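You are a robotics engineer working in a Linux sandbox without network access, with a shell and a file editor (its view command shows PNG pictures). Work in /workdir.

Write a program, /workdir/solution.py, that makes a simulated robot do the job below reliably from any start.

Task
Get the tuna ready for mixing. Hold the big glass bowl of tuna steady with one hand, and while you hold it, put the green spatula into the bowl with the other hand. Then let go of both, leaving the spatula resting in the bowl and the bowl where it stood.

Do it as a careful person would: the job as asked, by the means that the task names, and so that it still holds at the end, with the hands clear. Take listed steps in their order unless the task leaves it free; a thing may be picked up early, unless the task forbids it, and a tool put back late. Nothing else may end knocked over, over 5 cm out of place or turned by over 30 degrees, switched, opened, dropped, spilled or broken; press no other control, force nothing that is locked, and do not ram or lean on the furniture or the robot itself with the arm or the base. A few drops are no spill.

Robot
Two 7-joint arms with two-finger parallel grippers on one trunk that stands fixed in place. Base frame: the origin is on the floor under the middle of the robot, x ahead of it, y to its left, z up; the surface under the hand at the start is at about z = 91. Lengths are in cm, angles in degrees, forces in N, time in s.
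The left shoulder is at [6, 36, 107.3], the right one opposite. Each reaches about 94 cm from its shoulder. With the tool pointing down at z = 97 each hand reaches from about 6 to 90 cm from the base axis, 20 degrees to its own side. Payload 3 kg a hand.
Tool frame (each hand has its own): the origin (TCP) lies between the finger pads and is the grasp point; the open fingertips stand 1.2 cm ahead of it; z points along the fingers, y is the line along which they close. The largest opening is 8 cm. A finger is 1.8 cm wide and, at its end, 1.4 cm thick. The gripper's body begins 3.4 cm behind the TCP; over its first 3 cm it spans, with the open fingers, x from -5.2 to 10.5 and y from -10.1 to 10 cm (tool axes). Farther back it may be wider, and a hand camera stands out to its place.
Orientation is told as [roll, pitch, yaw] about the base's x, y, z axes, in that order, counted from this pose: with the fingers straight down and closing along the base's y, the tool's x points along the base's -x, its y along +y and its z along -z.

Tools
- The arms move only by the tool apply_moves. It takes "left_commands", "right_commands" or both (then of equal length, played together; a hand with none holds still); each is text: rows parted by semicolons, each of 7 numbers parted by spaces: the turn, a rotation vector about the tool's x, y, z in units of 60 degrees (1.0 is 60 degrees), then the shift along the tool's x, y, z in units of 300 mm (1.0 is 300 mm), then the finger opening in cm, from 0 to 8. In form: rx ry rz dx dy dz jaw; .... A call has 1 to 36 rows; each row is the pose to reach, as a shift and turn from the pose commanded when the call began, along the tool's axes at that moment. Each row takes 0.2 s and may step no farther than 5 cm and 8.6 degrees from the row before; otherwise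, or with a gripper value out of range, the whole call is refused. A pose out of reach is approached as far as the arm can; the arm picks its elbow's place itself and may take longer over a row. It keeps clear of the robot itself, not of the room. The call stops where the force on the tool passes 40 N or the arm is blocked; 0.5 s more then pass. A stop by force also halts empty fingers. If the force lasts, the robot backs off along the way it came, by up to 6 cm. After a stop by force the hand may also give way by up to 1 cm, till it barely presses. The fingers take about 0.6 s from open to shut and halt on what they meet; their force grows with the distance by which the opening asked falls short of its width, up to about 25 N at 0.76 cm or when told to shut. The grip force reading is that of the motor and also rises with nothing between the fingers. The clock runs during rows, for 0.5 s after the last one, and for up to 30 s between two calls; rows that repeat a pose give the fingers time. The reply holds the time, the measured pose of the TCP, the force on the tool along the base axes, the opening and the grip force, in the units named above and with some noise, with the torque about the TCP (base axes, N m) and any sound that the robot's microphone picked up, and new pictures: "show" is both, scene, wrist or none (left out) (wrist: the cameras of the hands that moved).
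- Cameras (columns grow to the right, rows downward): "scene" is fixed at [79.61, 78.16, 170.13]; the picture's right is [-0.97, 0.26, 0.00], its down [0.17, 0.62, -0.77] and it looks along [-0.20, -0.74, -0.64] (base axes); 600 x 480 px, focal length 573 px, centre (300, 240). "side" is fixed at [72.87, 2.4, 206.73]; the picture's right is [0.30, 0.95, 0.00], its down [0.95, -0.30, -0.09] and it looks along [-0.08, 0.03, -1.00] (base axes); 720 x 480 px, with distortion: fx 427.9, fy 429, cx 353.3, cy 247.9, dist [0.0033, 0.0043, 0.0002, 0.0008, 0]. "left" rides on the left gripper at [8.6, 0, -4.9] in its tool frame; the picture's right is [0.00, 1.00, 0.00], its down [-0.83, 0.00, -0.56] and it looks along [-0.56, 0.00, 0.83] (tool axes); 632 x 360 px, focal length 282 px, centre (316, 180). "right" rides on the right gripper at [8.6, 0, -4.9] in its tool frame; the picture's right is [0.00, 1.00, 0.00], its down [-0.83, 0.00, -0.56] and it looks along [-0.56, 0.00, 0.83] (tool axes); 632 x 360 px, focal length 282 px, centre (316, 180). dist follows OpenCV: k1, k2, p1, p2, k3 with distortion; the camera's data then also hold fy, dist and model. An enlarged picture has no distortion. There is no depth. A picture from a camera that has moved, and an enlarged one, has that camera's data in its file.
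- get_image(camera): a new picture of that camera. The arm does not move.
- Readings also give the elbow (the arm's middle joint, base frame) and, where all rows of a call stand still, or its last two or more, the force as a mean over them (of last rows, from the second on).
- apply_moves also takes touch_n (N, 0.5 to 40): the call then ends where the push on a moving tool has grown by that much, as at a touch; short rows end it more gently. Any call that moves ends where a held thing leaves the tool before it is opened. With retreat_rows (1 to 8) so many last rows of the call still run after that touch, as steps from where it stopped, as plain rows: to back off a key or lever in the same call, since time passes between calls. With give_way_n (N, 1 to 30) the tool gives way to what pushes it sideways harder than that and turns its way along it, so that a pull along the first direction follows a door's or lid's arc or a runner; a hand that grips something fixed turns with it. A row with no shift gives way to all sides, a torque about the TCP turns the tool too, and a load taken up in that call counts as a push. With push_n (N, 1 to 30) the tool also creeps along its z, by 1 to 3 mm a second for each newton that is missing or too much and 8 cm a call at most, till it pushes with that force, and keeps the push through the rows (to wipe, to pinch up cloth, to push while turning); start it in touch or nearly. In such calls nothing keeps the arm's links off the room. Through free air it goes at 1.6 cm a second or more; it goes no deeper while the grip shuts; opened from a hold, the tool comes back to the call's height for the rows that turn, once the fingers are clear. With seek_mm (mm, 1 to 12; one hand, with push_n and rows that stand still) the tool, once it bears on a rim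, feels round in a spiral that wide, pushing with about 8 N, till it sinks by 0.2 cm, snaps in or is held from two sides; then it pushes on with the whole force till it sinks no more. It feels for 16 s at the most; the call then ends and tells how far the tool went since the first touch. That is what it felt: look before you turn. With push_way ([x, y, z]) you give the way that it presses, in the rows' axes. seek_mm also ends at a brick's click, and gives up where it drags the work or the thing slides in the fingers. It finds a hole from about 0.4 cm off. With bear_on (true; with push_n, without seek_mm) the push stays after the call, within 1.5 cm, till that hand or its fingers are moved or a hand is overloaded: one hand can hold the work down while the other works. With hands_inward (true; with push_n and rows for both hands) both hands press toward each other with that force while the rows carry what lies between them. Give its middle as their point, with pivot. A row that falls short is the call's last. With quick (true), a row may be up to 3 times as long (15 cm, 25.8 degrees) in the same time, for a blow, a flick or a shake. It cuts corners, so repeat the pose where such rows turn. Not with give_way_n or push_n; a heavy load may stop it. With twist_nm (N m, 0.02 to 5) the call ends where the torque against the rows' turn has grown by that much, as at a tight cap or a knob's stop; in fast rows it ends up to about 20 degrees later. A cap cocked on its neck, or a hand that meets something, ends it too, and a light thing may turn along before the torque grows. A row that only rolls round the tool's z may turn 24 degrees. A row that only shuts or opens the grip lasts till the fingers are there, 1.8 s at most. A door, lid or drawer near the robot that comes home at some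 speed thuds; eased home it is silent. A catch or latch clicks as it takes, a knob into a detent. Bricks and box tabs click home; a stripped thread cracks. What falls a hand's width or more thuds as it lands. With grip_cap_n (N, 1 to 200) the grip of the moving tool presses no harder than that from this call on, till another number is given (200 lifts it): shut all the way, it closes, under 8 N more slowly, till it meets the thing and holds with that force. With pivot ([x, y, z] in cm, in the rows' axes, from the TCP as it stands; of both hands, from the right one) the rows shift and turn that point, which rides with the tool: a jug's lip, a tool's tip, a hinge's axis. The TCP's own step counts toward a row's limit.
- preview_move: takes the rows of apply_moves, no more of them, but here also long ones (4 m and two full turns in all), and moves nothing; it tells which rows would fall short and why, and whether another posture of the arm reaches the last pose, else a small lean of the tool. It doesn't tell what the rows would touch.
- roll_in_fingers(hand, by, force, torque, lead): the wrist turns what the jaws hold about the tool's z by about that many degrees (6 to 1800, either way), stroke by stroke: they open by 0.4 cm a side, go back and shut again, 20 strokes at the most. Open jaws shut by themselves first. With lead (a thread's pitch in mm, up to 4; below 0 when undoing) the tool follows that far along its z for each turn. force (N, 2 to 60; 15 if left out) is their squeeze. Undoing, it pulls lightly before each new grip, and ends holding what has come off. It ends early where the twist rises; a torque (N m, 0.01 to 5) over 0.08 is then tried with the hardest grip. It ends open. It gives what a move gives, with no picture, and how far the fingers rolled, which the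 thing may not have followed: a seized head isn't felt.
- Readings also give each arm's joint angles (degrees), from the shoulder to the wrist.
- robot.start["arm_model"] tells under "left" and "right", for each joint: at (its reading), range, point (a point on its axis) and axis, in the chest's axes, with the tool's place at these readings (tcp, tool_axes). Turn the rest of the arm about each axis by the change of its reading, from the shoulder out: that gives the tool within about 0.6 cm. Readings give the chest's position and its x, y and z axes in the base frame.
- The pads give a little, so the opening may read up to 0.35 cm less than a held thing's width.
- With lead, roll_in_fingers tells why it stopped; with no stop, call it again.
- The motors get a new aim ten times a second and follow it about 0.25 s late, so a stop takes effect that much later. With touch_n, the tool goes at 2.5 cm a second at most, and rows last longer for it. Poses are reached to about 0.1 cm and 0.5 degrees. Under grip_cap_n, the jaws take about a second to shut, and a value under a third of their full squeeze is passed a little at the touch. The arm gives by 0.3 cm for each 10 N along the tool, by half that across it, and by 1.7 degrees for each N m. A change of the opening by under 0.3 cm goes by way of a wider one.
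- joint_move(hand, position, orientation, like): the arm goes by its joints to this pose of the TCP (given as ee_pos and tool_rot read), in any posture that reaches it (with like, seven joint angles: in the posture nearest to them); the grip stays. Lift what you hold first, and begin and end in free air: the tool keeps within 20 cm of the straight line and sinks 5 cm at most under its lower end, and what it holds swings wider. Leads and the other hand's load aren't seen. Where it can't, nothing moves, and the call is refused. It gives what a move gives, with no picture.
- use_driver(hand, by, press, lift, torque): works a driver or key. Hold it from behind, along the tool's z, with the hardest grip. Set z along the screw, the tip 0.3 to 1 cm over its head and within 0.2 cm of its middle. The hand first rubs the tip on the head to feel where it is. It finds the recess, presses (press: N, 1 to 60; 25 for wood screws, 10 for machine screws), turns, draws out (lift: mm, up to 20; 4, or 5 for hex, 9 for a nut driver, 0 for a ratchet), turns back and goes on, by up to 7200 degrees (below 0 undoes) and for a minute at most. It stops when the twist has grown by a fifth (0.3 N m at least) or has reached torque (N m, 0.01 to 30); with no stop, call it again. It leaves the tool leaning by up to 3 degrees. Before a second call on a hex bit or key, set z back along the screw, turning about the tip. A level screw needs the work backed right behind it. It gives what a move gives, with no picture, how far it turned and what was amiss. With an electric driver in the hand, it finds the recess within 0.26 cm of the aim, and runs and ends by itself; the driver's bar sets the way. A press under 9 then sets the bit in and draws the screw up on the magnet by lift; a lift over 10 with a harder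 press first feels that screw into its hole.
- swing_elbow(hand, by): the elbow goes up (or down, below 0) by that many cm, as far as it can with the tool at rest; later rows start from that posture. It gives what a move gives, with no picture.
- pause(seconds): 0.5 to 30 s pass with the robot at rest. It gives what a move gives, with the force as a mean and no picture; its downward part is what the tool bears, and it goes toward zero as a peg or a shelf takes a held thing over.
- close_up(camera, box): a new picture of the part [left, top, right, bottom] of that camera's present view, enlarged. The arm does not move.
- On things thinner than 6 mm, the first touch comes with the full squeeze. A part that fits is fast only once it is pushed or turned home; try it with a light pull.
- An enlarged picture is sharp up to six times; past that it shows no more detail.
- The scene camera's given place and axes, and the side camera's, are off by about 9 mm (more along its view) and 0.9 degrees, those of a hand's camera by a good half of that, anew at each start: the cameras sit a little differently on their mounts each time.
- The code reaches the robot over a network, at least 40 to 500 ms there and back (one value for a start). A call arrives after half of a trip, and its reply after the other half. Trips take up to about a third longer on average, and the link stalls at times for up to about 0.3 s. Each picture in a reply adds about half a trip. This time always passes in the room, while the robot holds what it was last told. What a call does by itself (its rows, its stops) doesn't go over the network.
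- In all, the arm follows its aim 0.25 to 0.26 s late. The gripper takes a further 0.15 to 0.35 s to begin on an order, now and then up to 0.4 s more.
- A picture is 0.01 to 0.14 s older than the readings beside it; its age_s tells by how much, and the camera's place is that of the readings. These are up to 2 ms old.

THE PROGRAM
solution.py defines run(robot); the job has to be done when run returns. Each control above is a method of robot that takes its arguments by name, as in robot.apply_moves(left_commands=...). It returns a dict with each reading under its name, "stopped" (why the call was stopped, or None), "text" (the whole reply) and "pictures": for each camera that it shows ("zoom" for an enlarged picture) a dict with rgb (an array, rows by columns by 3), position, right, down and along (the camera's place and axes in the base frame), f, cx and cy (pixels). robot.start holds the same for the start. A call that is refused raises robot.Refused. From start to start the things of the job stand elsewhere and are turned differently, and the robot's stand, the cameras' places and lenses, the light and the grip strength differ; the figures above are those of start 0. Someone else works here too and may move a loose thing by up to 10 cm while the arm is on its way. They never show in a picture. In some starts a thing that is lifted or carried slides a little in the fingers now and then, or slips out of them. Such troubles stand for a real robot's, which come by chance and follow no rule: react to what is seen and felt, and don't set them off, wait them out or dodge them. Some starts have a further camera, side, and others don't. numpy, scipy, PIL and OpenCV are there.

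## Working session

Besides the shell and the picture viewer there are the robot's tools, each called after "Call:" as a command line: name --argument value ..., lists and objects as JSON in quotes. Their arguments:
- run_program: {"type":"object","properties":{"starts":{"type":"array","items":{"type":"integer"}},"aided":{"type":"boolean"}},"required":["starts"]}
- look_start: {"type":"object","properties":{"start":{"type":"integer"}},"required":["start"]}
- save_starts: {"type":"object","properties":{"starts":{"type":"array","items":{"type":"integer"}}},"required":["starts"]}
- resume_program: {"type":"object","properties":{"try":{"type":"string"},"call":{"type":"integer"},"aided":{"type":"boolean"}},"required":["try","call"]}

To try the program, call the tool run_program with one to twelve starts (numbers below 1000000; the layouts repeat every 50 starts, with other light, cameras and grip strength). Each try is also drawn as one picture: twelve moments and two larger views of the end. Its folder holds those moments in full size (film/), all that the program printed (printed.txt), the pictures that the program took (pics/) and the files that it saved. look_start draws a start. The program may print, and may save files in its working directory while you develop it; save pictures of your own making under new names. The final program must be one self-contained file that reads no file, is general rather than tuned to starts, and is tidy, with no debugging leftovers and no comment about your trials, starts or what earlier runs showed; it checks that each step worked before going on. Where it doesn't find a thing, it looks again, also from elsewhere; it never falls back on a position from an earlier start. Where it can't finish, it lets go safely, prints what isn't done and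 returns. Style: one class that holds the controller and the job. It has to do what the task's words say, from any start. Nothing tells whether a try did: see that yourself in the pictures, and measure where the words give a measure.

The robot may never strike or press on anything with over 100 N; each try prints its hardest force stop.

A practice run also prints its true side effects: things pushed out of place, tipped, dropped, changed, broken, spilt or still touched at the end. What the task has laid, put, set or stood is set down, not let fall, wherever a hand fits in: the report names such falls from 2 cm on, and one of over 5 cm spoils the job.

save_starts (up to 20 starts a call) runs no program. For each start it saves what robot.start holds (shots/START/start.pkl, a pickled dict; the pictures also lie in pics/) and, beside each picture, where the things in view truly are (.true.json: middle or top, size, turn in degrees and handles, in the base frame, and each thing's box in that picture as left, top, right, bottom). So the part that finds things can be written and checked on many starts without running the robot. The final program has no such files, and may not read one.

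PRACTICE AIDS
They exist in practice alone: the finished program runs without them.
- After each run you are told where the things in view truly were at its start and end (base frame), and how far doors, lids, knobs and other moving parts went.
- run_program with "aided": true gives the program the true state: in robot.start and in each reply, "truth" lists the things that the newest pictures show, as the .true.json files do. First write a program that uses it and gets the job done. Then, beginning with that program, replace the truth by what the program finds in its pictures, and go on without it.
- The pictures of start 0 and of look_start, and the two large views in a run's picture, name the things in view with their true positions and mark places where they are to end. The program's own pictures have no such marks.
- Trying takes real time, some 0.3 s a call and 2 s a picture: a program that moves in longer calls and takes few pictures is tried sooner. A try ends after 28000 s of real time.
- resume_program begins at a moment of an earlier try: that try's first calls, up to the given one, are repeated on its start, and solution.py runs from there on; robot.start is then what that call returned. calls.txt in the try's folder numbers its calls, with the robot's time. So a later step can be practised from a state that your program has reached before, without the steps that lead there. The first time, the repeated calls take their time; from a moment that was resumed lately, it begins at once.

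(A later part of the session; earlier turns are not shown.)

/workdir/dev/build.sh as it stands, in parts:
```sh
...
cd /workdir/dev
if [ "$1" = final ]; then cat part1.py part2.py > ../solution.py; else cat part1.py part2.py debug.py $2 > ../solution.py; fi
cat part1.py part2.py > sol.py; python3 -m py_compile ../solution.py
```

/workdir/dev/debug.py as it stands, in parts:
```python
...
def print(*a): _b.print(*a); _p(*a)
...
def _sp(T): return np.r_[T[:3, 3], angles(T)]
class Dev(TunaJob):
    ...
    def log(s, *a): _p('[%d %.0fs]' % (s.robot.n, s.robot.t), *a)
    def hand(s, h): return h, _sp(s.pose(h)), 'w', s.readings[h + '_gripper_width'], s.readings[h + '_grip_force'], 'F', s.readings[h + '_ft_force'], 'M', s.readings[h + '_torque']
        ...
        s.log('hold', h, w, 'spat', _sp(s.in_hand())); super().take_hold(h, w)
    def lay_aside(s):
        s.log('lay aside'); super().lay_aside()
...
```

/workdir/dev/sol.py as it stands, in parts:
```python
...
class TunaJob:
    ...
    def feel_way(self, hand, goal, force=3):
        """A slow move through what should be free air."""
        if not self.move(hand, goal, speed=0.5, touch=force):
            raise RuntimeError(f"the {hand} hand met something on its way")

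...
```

```bash
cd /workdir; echo == 110; head -50 runs/024_start110/log.txt | cut -c1-240; echo == 112; head -70 runs/024_start112/log.txt | cut -c1-240
```

```text
== 110
[0 0s] survey bowl [76.44 -7.06] ([76.5, -7.0, 96.3], 75.0, 0) spat [35.16 -3.13 91.55 95.19  0.    0.  ] ([35.3, -3.2, 91.5], 96.0, 0)
[1 0s] option ('right', 20.3, (20, 0)) 0.2
[6 14s] spat [35.19 -3.18 91.55 95.4   0.    0.  ] ([35.3, -3.2, 91.5], 96.0, 0) agreed 1.00
[11 18s] spat [35.18 -3.2  91.55 95.49  0.    0.  ] ([35.3, -3.2, 91.5], 96.0, 0) agreed 1.00
[14 22s] spat [35.18 -3.17 91.55 95.5   0.    0.  ] ([35.3, -3.2, 91.5], 96.0, 0) agreed 1.00
[15 26s] jaws 0 right [ 35.79  -9.43  92.58  95.7  -19.9   -0.  ] w 1.97 33.1 F [0.0, 0.0, 1.1] M [0.01, 0.0, 0.03] [42.5, -12.9, -2.0, 160.4, 38.5, 25.9, -89.1]
[17 26s] grip [ -6.18  -0.1    0.93   0.85 -20.7   -0.32] spat [35.07 -3.43 93.44 94.97  0.91  0.29] ([35.2, -3.4, 93.4], 95.0, 1) agreed 1.00
[19 29s] grip [ -6.19  -0.11   0.95   0.8  -20.93  -0.4 ] spat [ 35.31  -3.24 104.05  94.98   0.73   0.46] ([35.4, -3.2, 104.0], 95.0, 0) agreed 1.00
[21 35s] hold left [100   0   0] spat [ 76.5  -32.97 114.34  89.75  20.03  -0.29]
[25 40s] bowl [76.56 -7.  ] ([76.5, -7.0, 96.3], 75.0, 0)
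[29 43s] bowl [76.56 -7.  ] ([76.5, -7.0, 96.3], 75.0, 0)
[33 46s] bowl [76.5  -7.06] ([76.5, -7.0, 96.3], 75.0, 0)
[35 52s] jaws 0 left [  74.24    4.69  101.02 -170.6     0.2    14.2 ] w 0.47 19.5 F [-2.8, 0.5, 1.8] M [-0.18, -0.14, -0.34] [40.3, 38.5, -25.3, 77.0, 31.2, 63.1, -163.0]
INJECT drop_third
[39 52s] grip [ -6.15  -0.1    0.94   0.51 -21.05  -0.25] spat [ 76.42 -33.   114.38  90.04  20.15  -0.24] ([76.6, -33.0, 114.3], 90.0, 20) agreed 0.98
Looking again: the spatula has slipped out of the fingers
[48 65s] survey bowl [76.5  -7.06] ([76.6, -7.1, 96.3], 76.0, 0) spat [ 75.27 -25.23  98.59  94.66 -30.43  -9.17] ([75.4, -25.2, 98.4], 95.0, 31)
[53 77s] option ('right', 20.3, (10, 0)) 4.8
[57 85s] spat [ 75.36 -25.28  98.56  94.9  -30.62 -10.66] ([75.4, -25.3, 98.4], 95.0, 31) agreed 1.00
[63 90s] spat [ 75.33 -25.11  98.36  95.13 -30.17 -10.62] ([75.4, -25.3, 98.4], 95.0, 31) agreed 1.00
Looking again: the right hand met something on its way
[71 102s] survey bowl [76.44 -7.13] ([76.6, -7.1, 96.3], 76.0, 0) spat [ 75.25 -25.23  98.55  94.64 -30.56  -9.96] ([75.4, -25.3, 98.4], 95.0, 31)
[72 102s] option ('right', 20.3, (0, 0)) 5.6
[76 111s] spat [ 75.37 -25.3   98.58  94.88 -30.72 -10.95] ([75.4, -25.3, 98.4], 95.0, 31) agreed 1.00
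[82 116s] spat [ 75.32 -25.09  98.44  94.97 -30.48 -10.66] ([75.4, -25.3, 98.4], 95.0, 31) agreed 1.00
Looking again: the right hand met something on its way
[90 127s] survey bowl [76.44 -7.13] ([76.6, -7.1, 96.3], 76.0, 0) spat [ 75.26 -25.25  98.6   94.74 -30.36  -9.39] ([75.4, -25.3, 98.4], 95.0, 31)
[91 127s] option ('right', 20.3, (10, 0)) 6.8
[95 137s] spat [ 75.35 -25.29  98.55  94.92 -30.63  -9.79] ([75.4, -25.3, 98.4], 95.0, 31) agreed 1.00
[101 143s] spat [ 75.3  -25.08  98.33  95.14 -30.22  -9.22] ([75.4, -25.3, 98.4], 95.0, 31) agreed 1.00
Looking again: the right hand met something on its way
[109 154s] survey bowl [76.44 -7.13] ([76.6, -7.1, 96.3], 76.0, 0) spat [ 75.26 -25.21  98.56  94.76 -30.44  -8.71] ([75.4, -25.3, 98.4], 95.0, 31)
[110 154s] option ('right', 20.3, (0, 0)) 7.6
[114 164s] spat [ 75.32 -25.29  98.55  94.9  -30.58  -9.18] ([75.4, -25.3, 98.4], 95.0, 31) agreed 1.00
[120 169s] spat [ 75.3  -25.06  98.4   94.91 -30.57  -8.01] ([75.4, -25.3, 98.4], 95.0, 31) agreed 1.00
Looking again: the right hand met something on its way
[128 180s] survey bowl [76.44 -7.13] ([76.6, -7.1, 96.3], 76.0, 0) spat [ 75.25 -25.23  98.57  94.74 -30.36  -8.71] ([75.4, -25.3, 98.4], 95.0, 31)
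[129 180s] option ('right', 20.3, (10, 0)) 8.8
[133 190s] spat [ 75.36 -25.29  98.53  94.96 -30.48  -9.45] ([75.4, -25.3, 98.4], 95.0, 31) agreed 1.00
[139 196s] spat [ 75.29 -25.07  98.36  95.09 -30.25  -8.97] ([75.4, -25.3, 98.4], 95.0, 31) agreed 1.00
Looking again: the right hand met something on its way
[147 208s] survey bowl [76.44 -7.13] ([76.6, -7.1, 96.3], 76.0, 0) spat [ 75.24 -25.2   98.54  94.7  -30.29  -9.27] ([75.4, -25.3, 98.4], 95.0, 31)
[148 208s] option ('right', 20.3, (30, 180)) 9.2
[152 219s] spat [ 75.25 -25.16  98.53  94.86 -30.62  -9.14] ([75.4, -25.3, 98.4], 95.0, 31) agreed 1.00
[158 226s] spat [ 75.25 -25.2   98.45  94.84 -31.03  -9.91] ([75.4, -25.3, 98.4], 95.0, 31) agreed 1.00
Looking again: the right hand met something on its way
[166 238s] survey bowl [76.44 -7.12] ([76.6, -7.1, 96.3], 76.0, 0) spat [ 75.24 -25.2   98.55  94.67 -30.5   -8.1 ] ([75.4, -25.3, 98.4], 95.0, 31)
[167 238s] option ('right', 20.3, (20, 180)) 9.3
[171 250s] spat [ 75.28 -25.16  98.57  94.91 -30.88  -8.49] ([75.4, -25.3, 98.4], 95.0, 31) agreed 1.00
[177 256s] spat [ 75.25 -25.17  98.36  94.84 -30.99  -9.99] ([75.4, -25.3, 98.4], 95.0, 31) agreed 1.00
== 112
INJECT noside
[0 0s] survey bowl [83.37  0.25] ([84.0, -0.1, 96.3], -50.0, 0) spat [ 49.35  19.58  91.55 131.04   0.     0.  ] ([49.8, 19.7, 91.5], 131.0, 0)
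[1 0s] option ('right', 20.3, (20, 0)) 0.3
[5 12s] spat [ 49.81  19.78  91.55 130.98   0.     0.  ] ([49.8, 19.7, 91.5], 131.0, 0) agreed 1.00
[9 16s] spat [ 49.66  19.87  91.55 131.     0.     0.  ] ([49.8, 19.7, 91.5], 131.0, 0) agreed 1.00
[12 21s] spat [ 49.76  19.79  91.55 130.78   0.     0.  ] ([49.8, 19.7, 91.5], 131.0, 0) agreed 1.00
[13 24s] jaws 0 right [ 53.81  15.09  92.51 131.   -20.3    0.2 ] w 1.96 44.8 F [-1.7, 0.3, 0.8] M [-0.02, -0.02, -0.02] [21.3, 38.4, 26.3, 90.9, 5.4, 53.5, -91.7]
[15 24s] grip [ -6.2    0.05   1.08  -0.47 -21.18   0.36] spat [ 49.73  19.76  93.33 131.38   0.98  -0.24] ([49.8, 19.7, 93.5], 131.0, 0) agreed 1.00
[17 27s] grip [ -6.19   0.03   1.15  -0.55 -23.61   0.1 ] spat [ 49.78  19.72 103.38 131.59   3.41   0.12] ([49.8, 19.7, 103.5], 132.0, 4) agreed 1.00
   call 19 t 30.6 ['stopped in row 12 (right hand): the held thing left the tool; the commanded pose is now the measured one']
Looking again: the spatula has slipped out of the fingers
[26 40s] survey bowl [84.    0.19] ([84.0, -0.1, 96.3], -50.0, 0) spat [ 56.99  -3.01  91.55 142.49   0.     0.  ] ([56.9, -3.0, 91.5], 143.0, 0)
[27 40s] option ('right', 20.3, (10, 0)) 9.1
[30 47s] spat [ 57.02  -2.8   91.55 142.52   0.     0.  ] ([56.9, -3.0, 91.5], 143.0, 0) agreed 1.00
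[34 52s] spat [ 56.94  -2.78  91.55 142.52   0.     0.  ] ([56.9, -3.0, 91.5], 143.0, 0) agreed 1.00
[37 56s] spat [ 56.94  -2.84  91.55 142.66   0.     0.  ] ([56.9, -3.0, 91.5], 143.0, 0) agreed 1.00
[38 59s] jaws 0 right [ 61.96  -6.64  92.4  142.8   -9.8    0.1 ] w 1.97 45.0 F [0.5, -0.5, -1.0] M [0.02, 0.05, 0.01] [11.3, 27.1, 16.0, 103.9, 1.8, 54.5, -118.0]
[40 60s] grip [ -6.35   0.13   0.97  -0.87 -11.02   0.11] spat [ 57.08  -2.8   93.33 143.59   1.02   0.1 ] ([57.0, -3.0, 93.5], 144.0, 0) agreed 1.00
[42 63s] grip [ -6.35   0.16   0.97  -0.83 -11.07   0.06] spat [ 56.88  -2.84 103.77 143.65   1.06   0.16] ([56.8, -3.0, 103.9], 144.0, 0) agreed 1.00
[44 68s] hold left [110   0   0] spat [ 66.41 -20.69 112.35  50.23  11.87  -0.39]
[47 72s] bowl [84.    0.06] ([84.0, -0.1, 96.3], -50.0, 0)
[50 75s] bowl [84.    0.06] ([84.0, -0.1, 96.3], -50.0, 0)
[53 78s] bowl [83.94  0.12] ([84.0, -0.1, 96.3], -50.0, 0)
[55 85s] jaws 0 left [  79.81   11.2   101.08 -160.5     0.2    14.3 ] w 0.48 20.8 F [-0.2, -3.1, 2.6] M [-0.08, -0.18, -0.27] [30.8, 43.9, -22.7, 67.3, 30.1, 65.4, -156.8]
INJECT drop_wait
   call 56 t 87.0 ['heard: thud']
Looking again: the spatula has slipped out of the fingers
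[62 95s] survey bowl [83.94  0.12] ([84.0, 0.0, 96.3], -49.0, 0) spat [ 64.64 -19.94  91.55  22.06   0.     0.  ] ([64.5, -20.0, 91.5], 22.0, 0)
[67 107s] option ('left', 20.3, (20, 0)) 6.0
[71 116s] spat [ 64.55 -19.91  91.55  21.76   0.     0.  ] ([64.5, -20.0, 91.5], 22.0, 0) agreed 1.00
[75 121s] spat [ 64.37 -19.99  91.55  21.77   0.     0.  ] ([64.5, -20.0, 91.5], 22.0, 0) agreed 1.00
[78 126s] spat [ 64.57 -20.01  91.55  21.22   0.     0.  ] ([64.5, -20.0, 91.5], 22.0, 0) agreed 1.00
[79 128s] jaws 0 left [ 58.51 -22.33  92.48  21.6  -20.    -0.  ] w 1.99 44.7 F [-0.1, -0.5, 0.2] M [-0.01, 0.03, 0.02] [46.4, 50.7, 8.6, 65.5, -29.7, 61.5, 86.9]
[81 129s] grip [ -6.48  -0.05   0.93   0.08 -20.8    0.12] spat [ 64.49 -19.92  93.38  21.48   0.9   -0.11] ([64.5, -20.0, 93.4], 22.0, 0) agreed 1.00
[83 132s] grip [ -5.26  -0.05   1.07   0.01 -35.26   0.19] spat [ 62.92 -20.52 102.55  21.53  15.26  -0.09] ([64.5, -20.0, 104.0], 22.0, 1) agreed 1.00
[86 139s] hold right [-120    0    0] spat [ 75.04  24.58 114.08 -69.44  20.26   0.11]
[89 144s] bowl [83.88  0.3 ] ([84.0, 0.0, 96.3], -49.0, 0)
[92 147s] bowl [84.    0.24] ([84.0, 0.0, 96.3], -49.0, 0)
[95 150s] bowl [84.   0.3] ([84.0, 0.0, 96.3], -49.0, 0)
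[97 157s] jaws 0 right [ 77.93 -10.13 100.99 -29.4    0.1   14.1 ] w 0.52 18.2 F [-3.2, -2.0, 0.3] M [0.23, -0.12, 0.28] [9.9, 37.5, 11.0, 76.9, 3.5, 55.8, 45.8]
[100 157s] grip [ -5.26  -0.29   0.86   1.02 -33.7    0.32] spat [ 75.23  24.48 114.49 -71.03  18.8   -0.26] ([75.6, 22.8, 115.4], -70.0, 6) agreed 0.95
[106 168s] grip [ -6.47  -0.13   0.9   -0.02 -24.13  -0.28] spat [ 81.84   6.25 103.67 -68.71  10.43   0.87] ([81.7, 6.1, 103.7], -69.0, 10) agreed 1.00
[107 171s] before jaws 0 {'force': 3, 'rows': 10} left [ 79.53  12.1  104.52 -69.9   -8.2   -0.1 ] w 1.97 45.1 F [0.1, 0.1, -0.1] M [0.03, 0.03, -0.02]
[109 174s]    true ([81.4, 6.9, 100.5], -69.0, 27)
[110 176s] before jaws 5.0 {} left [ 79.59  12.08 103.77 -69.9   -8.1   -0.1 ] w 2.07 3.7 F [0.5, -0.6, -0.2] M [0.03, 0.0, 0.0]
[112 178s]    true ([81.6, 6.8, 100.0], -69.0, 25)
[117 188s]    true ([81.6, 6.8, 100.0], -69.0, 25)
[128 203s] survey bowl [84.13  0.44] ([84.2, 0.1, 96.3], -49.0, 0) spat [ 81.72   0.72  93.79 -68.36  22.63  -8.24] ([81.6, 6.8, 100.0], -70.0, 25)
Looking again: the spatula doesn't lie well in the bowl
[136 212s] survey bowl [84.13  0.44] ([84.2, 0.1, 96.3], -49.0, 0) spat [ 81.73   0.72  93.8  -68.29  22.62  -8.14] ([81.6, 6.8, 100.0], -70.0, 25)
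Looking again: no hand can get at the spatula
[144 223s] survey bowl [84.13  0.44] ([84.2, 0.1, 96.3], -49.0, 0) spat [ 81.74   0.69  93.78 -68.25  22.56  -7.8 ] ([81.6, 6.8, 100.0], -70.0, 25)
Looking again: no hand can get at the spatula
[152 234s] survey bowl [84.13  0.44] ([84.2, 0.1, 96.3], -49.0, 0) spat [ 81.73   0.77  93.86 -68.24  22.63  -8.51] ([81.6, 6.8, 100.0], -70.0, 25)
Looking again: no hand can get at the spatula
[160 245s] survey bowl [84.13  0.44] ([84.2, 0.1, 96.3], -49.0, 0) spat [ 81.73   0.7   93.8  -68.36  22.64  -8.5 ] ([81.6, 6.8, 100.0], -70.0, 25)
Looking again: no hand can get at the spatula
[168 256s] survey bowl [84.13  0.44] ([84.2, 0.1, 96.3], -49.0, 0) spat [ 81.73   0.71  93.8  -68.37  22.62  -8.51] ([81.6, 6.8, 100.0], -70.0, 25)
Looking again: no hand can get at the spatula
[176 268s] survey bowl [84.13  0.44] ([84.2, 0.1, 96.3], -49.0, 0) spat [ 81.74   0.71  93.81 -68.37  22.66  -7.69] ([81.6, 6.8, 100.0], -70.0, 25)
Looking again: no hand can get at the spatula
[184 280s] survey bowl [84.13  0.44] ([84.2, 0.1, 96.3], -49.0, 0) spat [ 81.73   0.73  93.81 -68.29  22.65  -8.36] ([81.6, 6.8, 100.0], -70.0, 25)
Looking again: no hand can get at the spatula
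[192 292s] survey bowl [84.13  0.38] ([84.2, 0.1, 96.3], -49.0, 0) spat [ 81.73   0.76  93.85 -68.25  22.63  -8.57] ([81.6, 6.8, 100.0], -70.0, 25)
Looking again: no hand can get at the spatula
[200 304s] survey bowl [84.13  0.44] ([84.2, 0.1, 96.3], -49.0, 0) spat [ 81.74   0.65  93.74 -68.28  22.59  -8.51] ([81.6, 6.8, 100.0], -70.0, 25)
Looking again: no hand can get at the spatula
[208 317s] survey bowl [84.13  0.44] ([84.2, 0.1, 96.3], -49.0, 0) spat [ 81.74   0.63  93.71 -68.23  22.57  -8.38] ([81.6, 6.8, 100.0], -70.0, 25)
Looking again: no hand can get at the spatula
[216 328s] survey bowl [84.13  0.44] ([84.2, 0.1, 96.3], -49.0, 0) spat [ 81.73   0.66  93.76 -68.34  22.67  -7.95] ([81.6, 6.8, 100.0], -70.0, 25)
```

View /workdir/runs/024_start110/film.png

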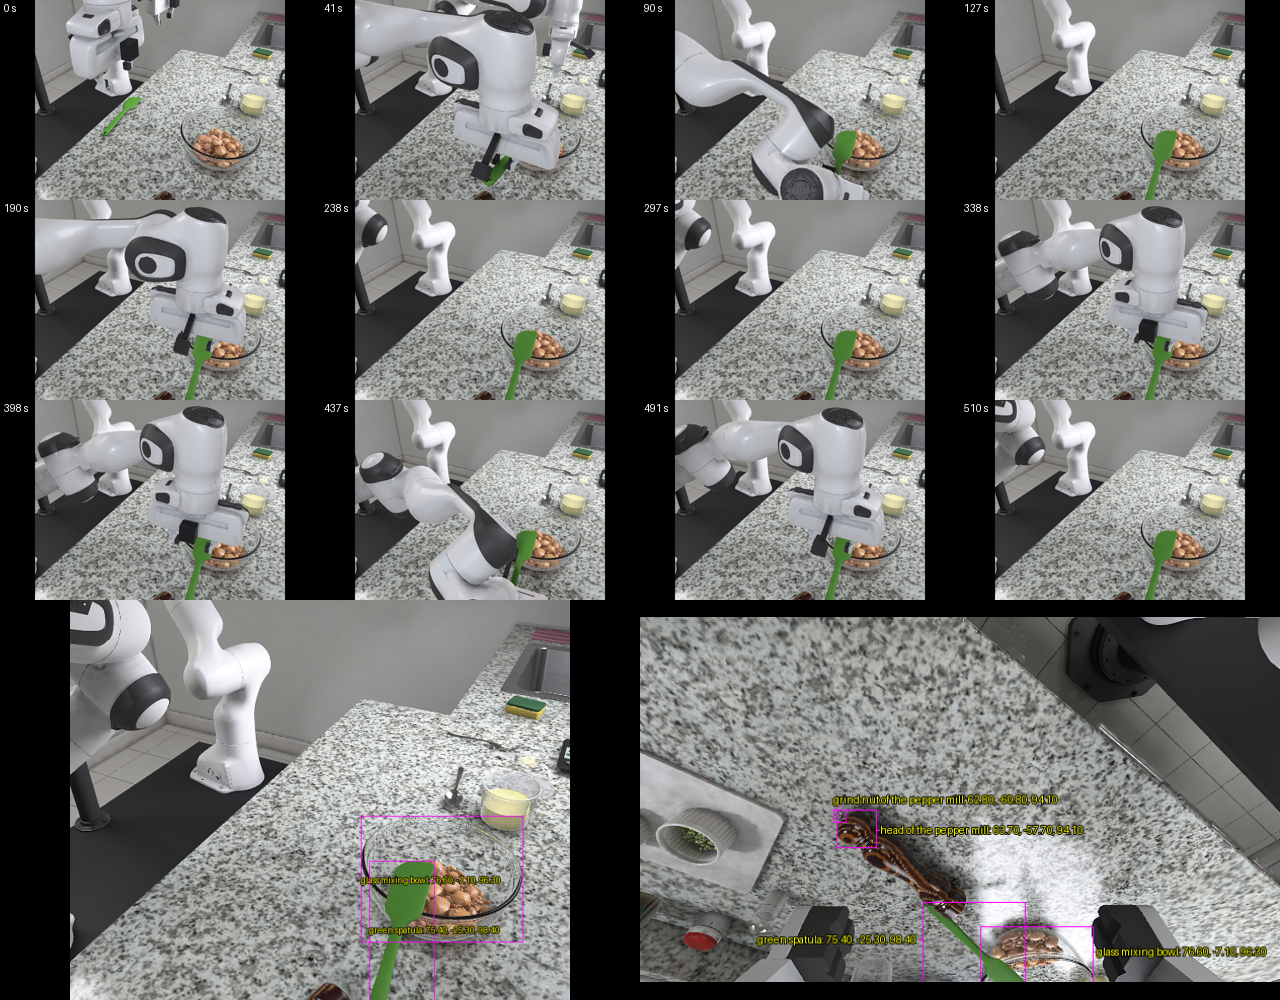

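View /workdir/runs/024_start112/film.png

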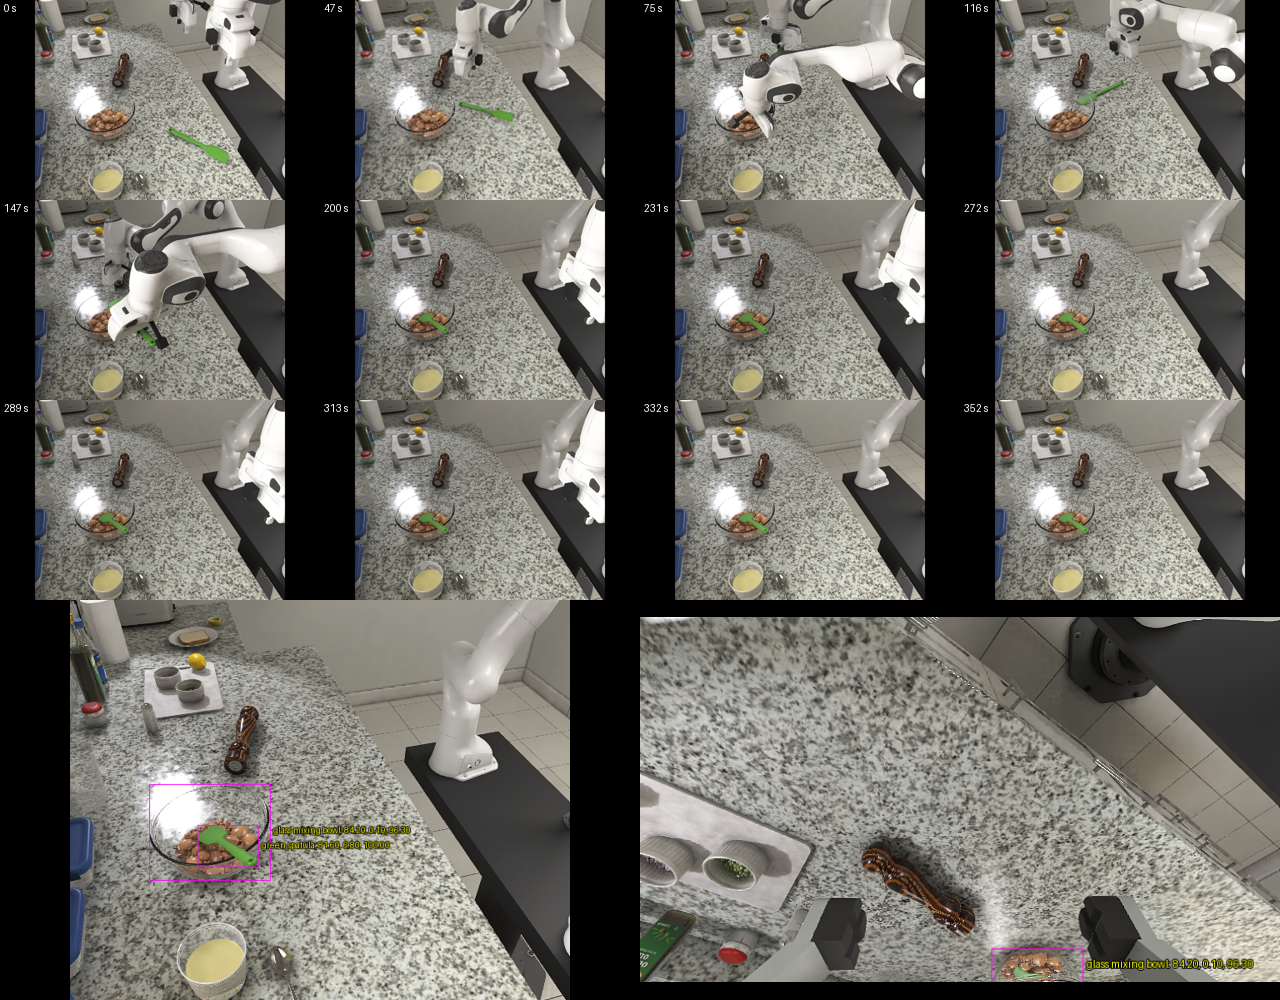

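```bash
cd /workdir; ls runs/024_start112/pics | head -150 | tr '\n' ' '; echo; sed -n '80,84p;118,130p' runs/024_start112/calls.txt | cut -c1-200; echo; sed -n '55,66p' runs/024_start110/calls.txt | cut -c1-300; cat dev/common.py; cat dev/t_fit4.py; cat dev/collect2.py
```

```text
000_left.json 000_left.png 000_right.json 000_right.png 000_scene.json 000_scene.png 000_side.json 000_side.png 005_right.json 005_right.png 006_scene.json 006_scene.png 009_right.json 009_right.png 010_scene.json 010_scene.png 013_right.json 013_right.png 017_right.json 017_right.png 019_right.json 019_right.png 028_scene.json 028_scene.png 029_right.json 029_right.png 030_left.json 030_left.png 034_right.json 034_right.png 035_scene.json 035_scene.png 038_right.json 038_right.png 039_scene.json 039_scene.png 042_right.json 042_right.png 046_right.json 046_right.png 048_right.json 048_right.png 053_left.json 053_left.png 054_scene.json 054_scene.png 056_left.json 056_left.png 057_scene.json 057_scene.png 059_left.json 059_left.png 060_scene.json 060_scene.png 069_scene.json 069_scene.png 070_right.json 070_right.png 071_left.json 071_left.png 082_left.json 082_left.png 083_scene.json 083_scene.png 086_left.json 086_left.png 087_scene.json 087_scene.png 090_left.json 090_left.png 094_left.json 094_left.png 096_left.json 096_left.png 103_right.json 103_right.png 104_scene.json 104_scene.png 106_right.json 106_right.png 107_scene.json 107_scene.png 109_right.json 109_right.png 110_scene.json 110_scene.png 113_scene.json 113_scene.png 114_right.json 114_right.png 115_left.json 115_left.png 120_scene.json 120_scene.png 121_right.json 121_right.png 122_left.json 122_left.png 125_left.json 125_left.png 129_left.json 129_left.png 135_right.json 135_right.png 139_scene.json 139_scene.png 140_right.json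 140_right.png 141_left.json 141_left.png 144_left.json 144_left.png 145_scene.json 145_scene.png 147_scene.json 147_scene.png 148_right.json 148_right.png 149_left.json 149_left.png 152_left.json 152_left.png 153_scene.json 153_scene.png 155_scene.json 155_scene.png 156_right.json 156_right.png 157_left.json 157_left.png 160_left.json 160_left.png 161_scene.json 161_scene.png 163_scene.json 163_scene.png 164_right.json 164_right.png 165_left.json 165_left.png 168_left.json 168_left.png 169_scene.json 169_scene.png 171_scene.json 171_scene.png 172_right.json 172_right.png 173_left.json 173_left.png 
80 129.4 s apply_moves
81 129.5 s get_image
82 131.9 s apply_moves
83 132.1 s get_image
84 132.5 s preview_move
118 189.2 s apply_moves
119 191.2 s apply_moves
120 195.8 s apply_moves
121 195.9 s get_image
122 196.1 s get_image
123 196.3 s get_image
124 197.9 s preview_move
125 200.2 s apply_moves
126 200.3 s get_image
127 200.5 s get_image
128 203.3 s apply_moves
129 204.6 s get_image
130 204.8 s get_image

55 85.0 s get_image
56 85.1 s get_image
57 85.2 s get_image
58 88.0 s apply_moves
59 90.4 s apply_moves
60 90.5 s get_image
61 90.6 s get_image
62 90.7 s get_image
63 90.8 s get_image
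64 93.6 s apply_moves
65 95.3 s apply_moves
66 97.7 s apply_moves
import pickle, json, glob, os, numpy as np, cv2
def load(s):
    d=pickle.load(open(f'/workdir/shots/{s}/start.pkl','rb'))
    T={}
    for f in glob.glob(f'/workdir/shots/{s}/pics/*.true.json'):
        for t in json.load(open(f))['things']: T[t['name']]=t
    return d,T
def starts(): return sorted(int(x) for x in os.listdir('/workdir/shots'))
def sheet(ims,cols,name,scale=1):
    h=max(i.shape[0] for i in ims); w=max(i.shape[1] for i in ims)
    rows=(len(ims)+cols-1)//cols
    o=np.zeros((rows*h,cols*w,3),np.uint8)
    for k,i in enumerate(ims):
        o[k//cols*h:k//cols*h+i.shape[0],k%cols*w:k%cols*w+i.shape[1]]=i
    if scale!=1: o=cv2.resize(o,None,fx=scale,fy=scale,interpolation=cv2.INTER_AREA)
    cv2.imwrite(name,o[:,:,::-1])
from t_fit import *
import time
for sp,P in ((10,(0,-9,9)),(10,(0,-9,9,20,35,50)),(15,(0,-9,9,20,35,50)))[int(sys.argv[1]):][:1]:
    print(sp,P,bench(lambda V,g: fit_spatula(V,g,(1,.3,.3,1.5,sp,2),-9,P).pose,'grip'))
    for c in C:
        if c['run']=='017_start55' and c['truth'][2]>45:
          for skip in ((),('side',),('side','scene')):
            T=truth(c); g=T@pose(-9)@pose(pitch=-38)@pose(9); t=time.time(); f=fit_spatula([v for v in c['views'] if v.camera not in skip],g,(1,.3,.3,1.5,sp,2),-9,P)
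            print('  ',c['n'],skip,c['truth'],f.pose[:3,3],angles(f.pose),round(f.agreed,2),round(f.shown,2),'%.1fs'%(time.time()-t))
          if c['n']>60: break
# fits of finished aided runs, with their views and the truth
from t_roll import *
from sol import TunaJob
import pickle,re,ast,sys
os.makedirs('cases',exist_ok=True)
for run in sorted(os.listdir('/workdir/runs')):
    R_=f'/workdir/runs/{run}'
    if os.path.exists(f'cases/{run}.pkl') or not os.path.exists(R_+'/log.txt') or run[:3] in ('009','015','016','018','019','020') or (run[:3]=='017' and run!='017_start55'): continue
    fs=sorted(glob.glob(R_+'/pics/*.png')); cam=lambda f: os.path.basename(f)[4:-4]
    f0=[f for f in fs if os.path.basename(f).startswith('000')]; f1=[f for f in fs if f not in f0]
    calls=[l.split() for l in open(R_+'/calls.txt')]; gi=[int(c[0]) for c in calls if c[-1]=='get_image']
    if len(gi)!=len(f1): print('skip',run,len(gi),len(f1)); continue
    file=dict(zip(gi,f1))
    class R: start={'pictures':{cam(f):None for f in f0}}
    j=TunaJob(R); j.learn([make_view(cam(f),pic(f)) for f in f0])
    out=[]; name=None
    for l in open(R_+'/log.txt'):
        m=re.match(r'\[(\d+) \d+s\] (\w+)',l)
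        if not m: continue
        n,kind=int(m[1]),m[2]
        if kind=='option': name=l.split('option ')[1].rsplit(' ',1)[0]
        if kind not in('grip','spat','bowl','survey') or n not in file: continue
        ns=[n]
        while ns[0]-1 in file and cam(file[ns[0]-1]) not in [cam(file[k]) for k in ns]: ns.insert(0,ns[0]-1)
        V=[make_view(cam(file[k]),pic(file[k])) for k in ns]
        j.learn(V) if kind!='grip' else j.corrected(V)
        tr=re.findall(r'\(\[[^\]]*\], [-\d.]+, [-\d.]+\)',l)
        if kind!='bowl' and tr and len(out)<14:
            for v in V: v.grey=v.tuna=None; v.to_green=v.to_green.astype(np.float16)
            out.append(dict(run=run,n=n,kind=kind,name=name,views=V,truth=ast.literal_eval(tr[-1])))
    pickle.dump(out,open(f'cases/{run}.pkl','wb')); print(run,len(out))
```

```bash
cd /workdir; python3 - <<'E'
import cv2,numpy as np
R='runs/024_start112/pics/'
n=['096_left','115_left','140_right','141_left','144_left','145_scene']
ims=[cv2.imread(R+k+'.png') for k in n]
ims=[cv2.resize(i,(632,360)) if i.shape[0]!=360 else i for i in ims]
cv2.imwrite('view/a.png',np.vstack([np.hstack(ims[i:i+2]) for i in (0,2,4)]))
R='runs/024_start110/pics/'
import os
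print(sorted(os.listdir(R))[80:130:2])
E
cat dev/t_fit.py dev/t_roll.py | head -70
```

```text
['084_side.json', '088_right.json', '089_scene.json', '090_side.json', '093_scene.json', '094_right.json', '095_left.json', '096_side.json', '102_scene.json', '103_right.json', '104_left.json', '105_side.json', '109_right.json', '110_scene.json', '111_side.json', '114_scene.json', '115_right.json', '116_left.json', '117_side.json', '123_scene.json', '124_right.json', '125_left.json', '126_side.json', '130_right.json', '131_scene.json']
from common import *
from part1 import *
import pickle,sys
np.set_printoptions(precision=1,suppress=True,linewidth=200)
C=[c for f in sorted(glob.glob('cases/*.pkl')) for c in pickle.load(open(f,'rb'))]
for c in C:
    for v in c['views']: v.to_green=v.to_green.astype(np.float32)
def fit2(views,guess,spread,about=0,cover=0,s0=0.05,s1=0.004,k=3,fin=1.5):
    used=[]
    for view in views:
        near=[line for line in view.outlines if outline_misfit(view,guess,thinned(line,30)).min()<3]
        if near: used.append((view,thinned(np.vstack(near),100)))
    if not used: return guess
    sig=[s0+s1*np.linalg.norm(carried(guess,CORNERS)-v.pose[:3,3],axis=1).min() for v,_ in used]
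    sigma=np.concatenate([np.full(len(p),s) for s,(v,p) in zip(sig,used)])
    ch=lambda c: guess@pose(about)@pose(*c)@pose(-about)
    def misfit(c):
        m=ch(c); return np.concatenate([outline_misfit(v,m,p) for v,p in used])
    return ch(robust_fit(misfit,spread,[np.maximum(s,fin*sigma) for s in (2,1.5,1,.7,.5,.35,.25,.15,.1,.1)],k*sigma))
def truth(c):
    cen,yaw,tilt=c['truth']
    return min((pose(*cen[:2],cen[2]+.05,yaw,s*tilt) for s in (1,-1)),key=lambda T: sum(np.minimum(abs(outline_misfit(v,T,thinned(np.vstack(v.outlines),100))),1).mean() for v in c['views'] if v.outlines))
def bench(f,kind,show=False,skip=()):
    rng=np.random.default_rng(0); E=[]
    for c in C:
        if c['kind']!=kind: continue
        T=truth(c); V=[v for v in c['views'] if v.camera not in skip]; es=[]
        for k in range(3):
            if kind=='grip': g=T@pose(-9)@pose(rng.normal()*.7,0,rng.normal()*.15,0,(0,8,-8)[k])@pose(9)
            else: g=T@pose(rng.normal()*.4,rng.normal()*.4,0,rng.normal()*1)
            d=np.linalg.inv(T@pose(-9))@f(V,g)@pose(-9); es.append(np.r_[d[:3,3],angles(d)])
        es=np.array(es); E.append(es)
        if show: print(c['run'],c['n'],c['name'],len(V),es[:,0],es[:,2],es[:,4])
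    E=abs(np.vstack(E)); return np.percentile(E,[50,90,100],axis=0).T.round(2).tolist()
if __name__=='__main__':
    print('old',bench(lambda V,g: fit_spatula(V,g,(2,.3,2,1.5,12,2)).pose,'grip'))
    for kw in ({},dict(k=5),dict(k=8),dict(s0=.1),dict(fin=3),dict(s1=.002),dict(s0=.1,s1=.002,k=5)):
        print(kw,bench(lambda V,g: fit2(V,g,(1,.3,.3,1.5,10,2),-9,**kw),'grip'))
    bench(lambda V,g: fit2(V,g,(1,.3,.3,1.5,10,2),-9),'grip',True)
    print('old',bench(lambda V,g: fit_spatula(V,g,(2,2,0,8,0,0)).pose,'spat'))
    for kw in ({},dict(k=8),dict(s0=.1,s1=.002,k=5)):
      for sx in (2,.5):
        print(kw,sx,bench(lambda V,g: fit2(V,g,(sx,2,0,8,0,0),**kw),'spat'))
from common import *
from part1 import *
from PIL import Image
import sys,time
np.set_printoptions(precision=2,suppress=True,linewidth=200)
sp_=lambda T: np.r_[T[:3,3],angles(T)]
def pic(f):
    j=json.load(open(f[:-4]+'.json')); j['rgb']=np.array(Image.open(f).convert('RGB')); return j
def run_views(run,nums):
    fs=sorted(glob.glob(f'/workdir/runs/{run}/pics/*.png'))
    cam=lambda f: os.path.basename(f)[4:-4]
    V0=[make_view(cam(f),pic(f)) for f in fs if os.path.basename(f).startswith('000')]
    V=[make_view(cam(f),pic(f)) for f in fs if int(os.path.basename(f)[:3]) in nums]
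    A=V0+V; P=[counter_pattern(v) for v in A]
    M=[(A[i],A[j],match_patterns(P[i],P[j])) for i,j in itertools.combinations(range(len(A)),2) if A[i].camera!=A[j].camera]
    m=fit_mounts({v.camera:np.zeros(6) for v in V0},[x for x in M if len(x[2])])
    for v in A: v.pose=v.given@pose(*m[v.camera])
    return V
if __name__=='__main__':
    print(json.load(open('/workdir/runs/007_start1/pics/091_scene.json')))
    V=run_views('007_start1',range(91,95))
    print([(v.camera,len(v.outlines)) for v in V])
    for g in spatula_guesses(V)[:6]:
        for roll in (0,70,-70):
            f=fit_spatula(V,g@pose(roll=roll),(5,5,3,20,15,30)); print(sp_(g),roll,sp_(f.pose),f.views,round(f.support,2),round(f.agreed,2),round(f.shown,2))
```

View /workdir/view/a.png

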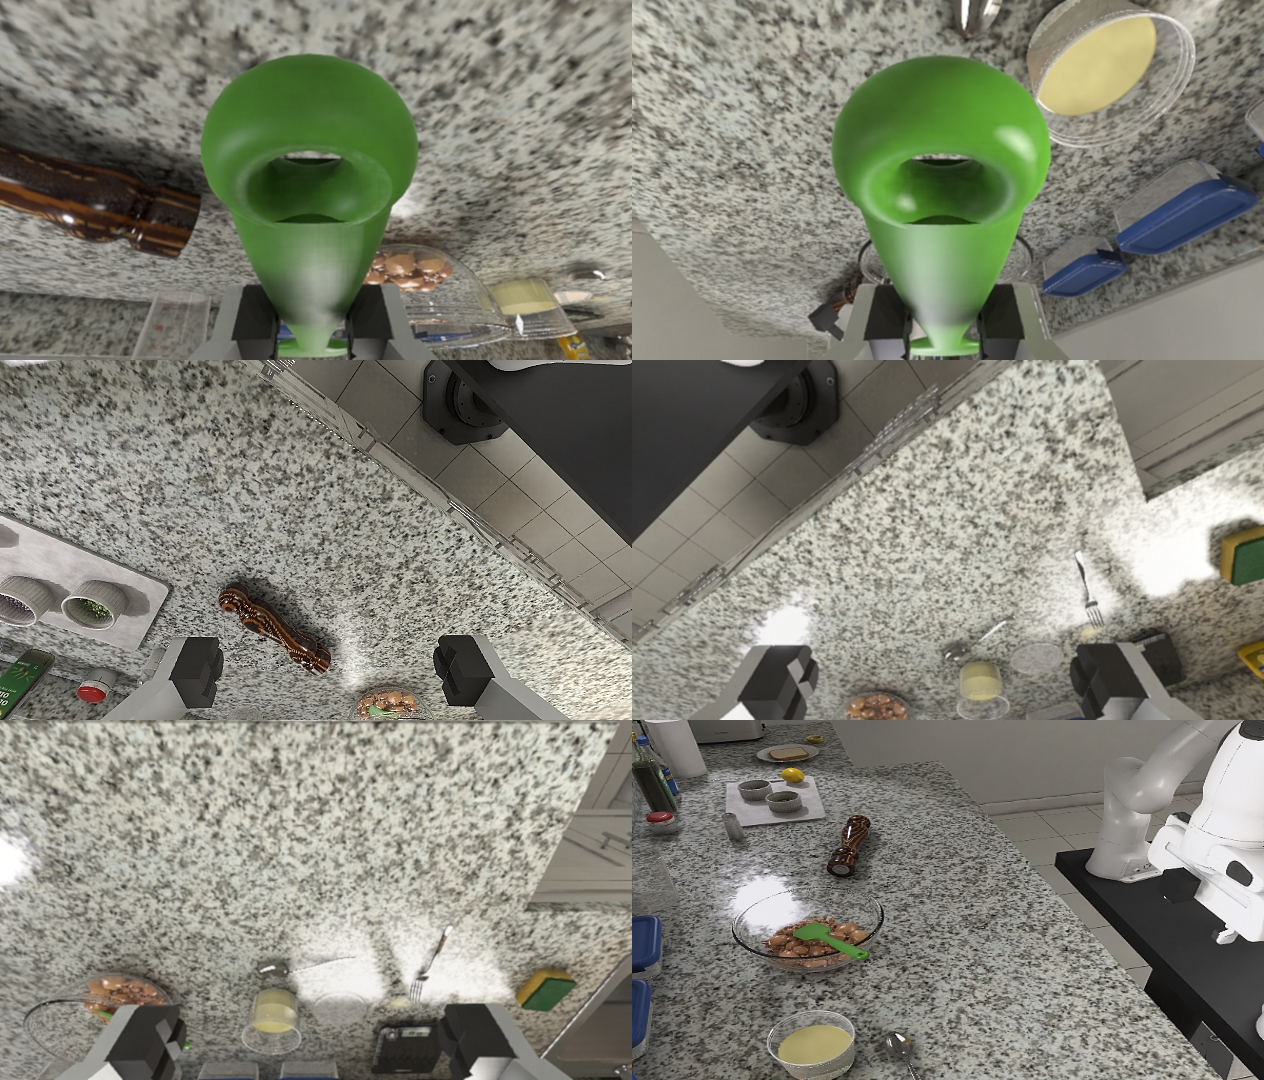

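```bash
cd /workdir; grep -E "option|call" runs/024_start110/log.txt | cut -c1-200; cat dev/fit_shape2.py; python3 - <<'E'
import cv2,numpy as np,os,glob
R='runs/024_start110/pics/'
fs=sorted(glob.glob(R+'*_right.png')); print([os.path.basename(f) for f in fs])
E
```

```text
[1 0s] option ('right', 20.3, (20, 0)) 0.2
[53 77s] option ('right', 20.3, (10, 0)) 4.8
[72 102s] option ('right', 20.3, (0, 0)) 5.6
[91 127s] option ('right', 20.3, (10, 0)) 6.8
[110 154s] option ('right', 20.3, (0, 0)) 7.6
[129 180s] option ('right', 20.3, (10, 0)) 8.8
[148 208s] option ('right', 20.3, (30, 180)) 9.2
[167 238s] option ('right', 20.3, (20, 180)) 9.3
[186 268s] option ('right', 20.3, (0, 0)) 9.6
[205 297s] option ('right', 20.3, (-15, 0)) 10.2
[224 326s] option ('right', 20.3, (5, 180)) 10.7
[243 358s] option ('right', 20.3, (10, 0)) 10.8
[262 386s] option ('right', 20.3, (30, 180)) 11.2
[281 418s] option ('right', 20.3, (20, 180)) 11.3
[300 451s] option ('right', 20.3, (0, 0)) 11.6
[319 481s] option ('right', 20.3, (-15, 0)) 12.2
from common import *
import part1
from part1 import *
import pickle
from scipy.optimize import least_squares
np.set_printoptions(precision=2,suppress=True,linewidth=200)
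D=pickle.load(open('shape_data.pkl','rb'))
O0=OUTLINE.copy(); n=len(O0)
obs=[(k,v,thinned((lambda px: px[((px>1)&(px<v.size-2)).all(1)])(max(v.outlines,key=len)),80)) for k,(run,S,V) in enumerate(D) for v in V]
def res(p,raw=False):
    O=O0+np.c_[p[:n],p[n:2*n]]; part1.OUTLINE=O; part1.CORNERS=np.array([(x, side * half, 0) for side in (1, -1) for x, half in O[::side]])
    Q=p[2*n:].reshape(-1,9); e=[]
    for k,v,px in obs:
        q=Q[k]; w=SimpleNamespace(pose=v.pose@pose(*q[3:]),centre=v.centre,focal=v.focal)
        e.append(outline_misfit(w,D[k][1]@pose(q[0],q[1],0,q[2]),px))
    if raw: return e,O,Q
    return np.r_[np.concatenate(e)/0.06,p[:n]/.08,p[n:2*n]/.2,(Q/np.array([.1,.1,.5,.03,.03,.03,.1,.1,.1])).ravel()]
r=least_squares(res,np.zeros(2*n+9*len(D)),loss='soft_l1',max_nfev=10)
e,O,Q=res(r.x,True); print(O.round(2).tolist()); print(Q.mean(0)); print(np.array([np.median(abs(x)) for x in e]))
['000_right.png', '006_right.png', '011_right.png', '016_right.png', '020_right.png', '022_right.png', '043_right.png', '054_right.png', '066_right.png', '073_right.png', '082_right.png', '088_right.png', '094_right.png', '103_right.png', '109_right.png', '115_right.png', '124_right.png', '130_right.png', '136_right.png', '145_right.png', '151_right.png', '157_right.png', '166_right.png', '172_right.png', '178_right.png', '187_right.png', '192_right.png', '198_right.png', '206_right.png', '211_right.png', '217_right.png', '225_right.png', '230_right.png', '236_right.png', '244_right.png', '249_right.png', '255_right.png', '263_right.png', '268_right.png', '274_right.png', '282_right.png', '287_right.png', '293_right.png', '301_right.png', '306_right.png', '312_right.png', '320_right.png', '325_right.png', '331_right.png', '339_right.png', '344_right.png', '350_right.png']
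```

```bash
cd /workdir/dev; python3 - <<'E'
s=open('debug.py').read()
s=s.replace("    def lay_aside(s):","""    def feel_way(s, h, goal, **k):
        try: super().feel_way(h, goal, **k)
        except RuntimeError: s.log('met', *s.hand(h), 'goal', _sp(goal)); raise
    def lay_aside(s):""")
open('debug.py','w').write(s)
E
cd /workdir; python3 - <<'E'
import cv2,numpy as np
R='runs/024_start110/pics/'
n=['088_right','089_scene','090_side','256_left','255_right','257_side']
import glob,os
print([os.path.basename(f) for f in sorted(glob.glob(R+'25*.png'))+sorted(glob.glob(R+'27*.png'))])
E
```

```text
['250_scene.png', '251_side.png', '254_scene.png', '255_right.png', '256_left.png', '257_side.png', '270_side.png', '273_scene.png', '274_right.png', '275_left.png', '276_side.png']
```

```bash
cd /workdir; python3 - <<'E'
import cv2,numpy as np
R='runs/024_start110/pics/'
n=['088_right','090_side','249_right','251_side','268_right','270_side']
ims=[cv2.imread(R+k+'.png') for k in n]
ims=[cv2.resize(i,(540,360)) if i.shape[0]!=360 else i for i in ims]
cv2.imwrite('view/a.png',np.vstack([np.hstack(ims[i:i+2]) for i in (0,2,4)]))
E
```

```text
(no output)
```

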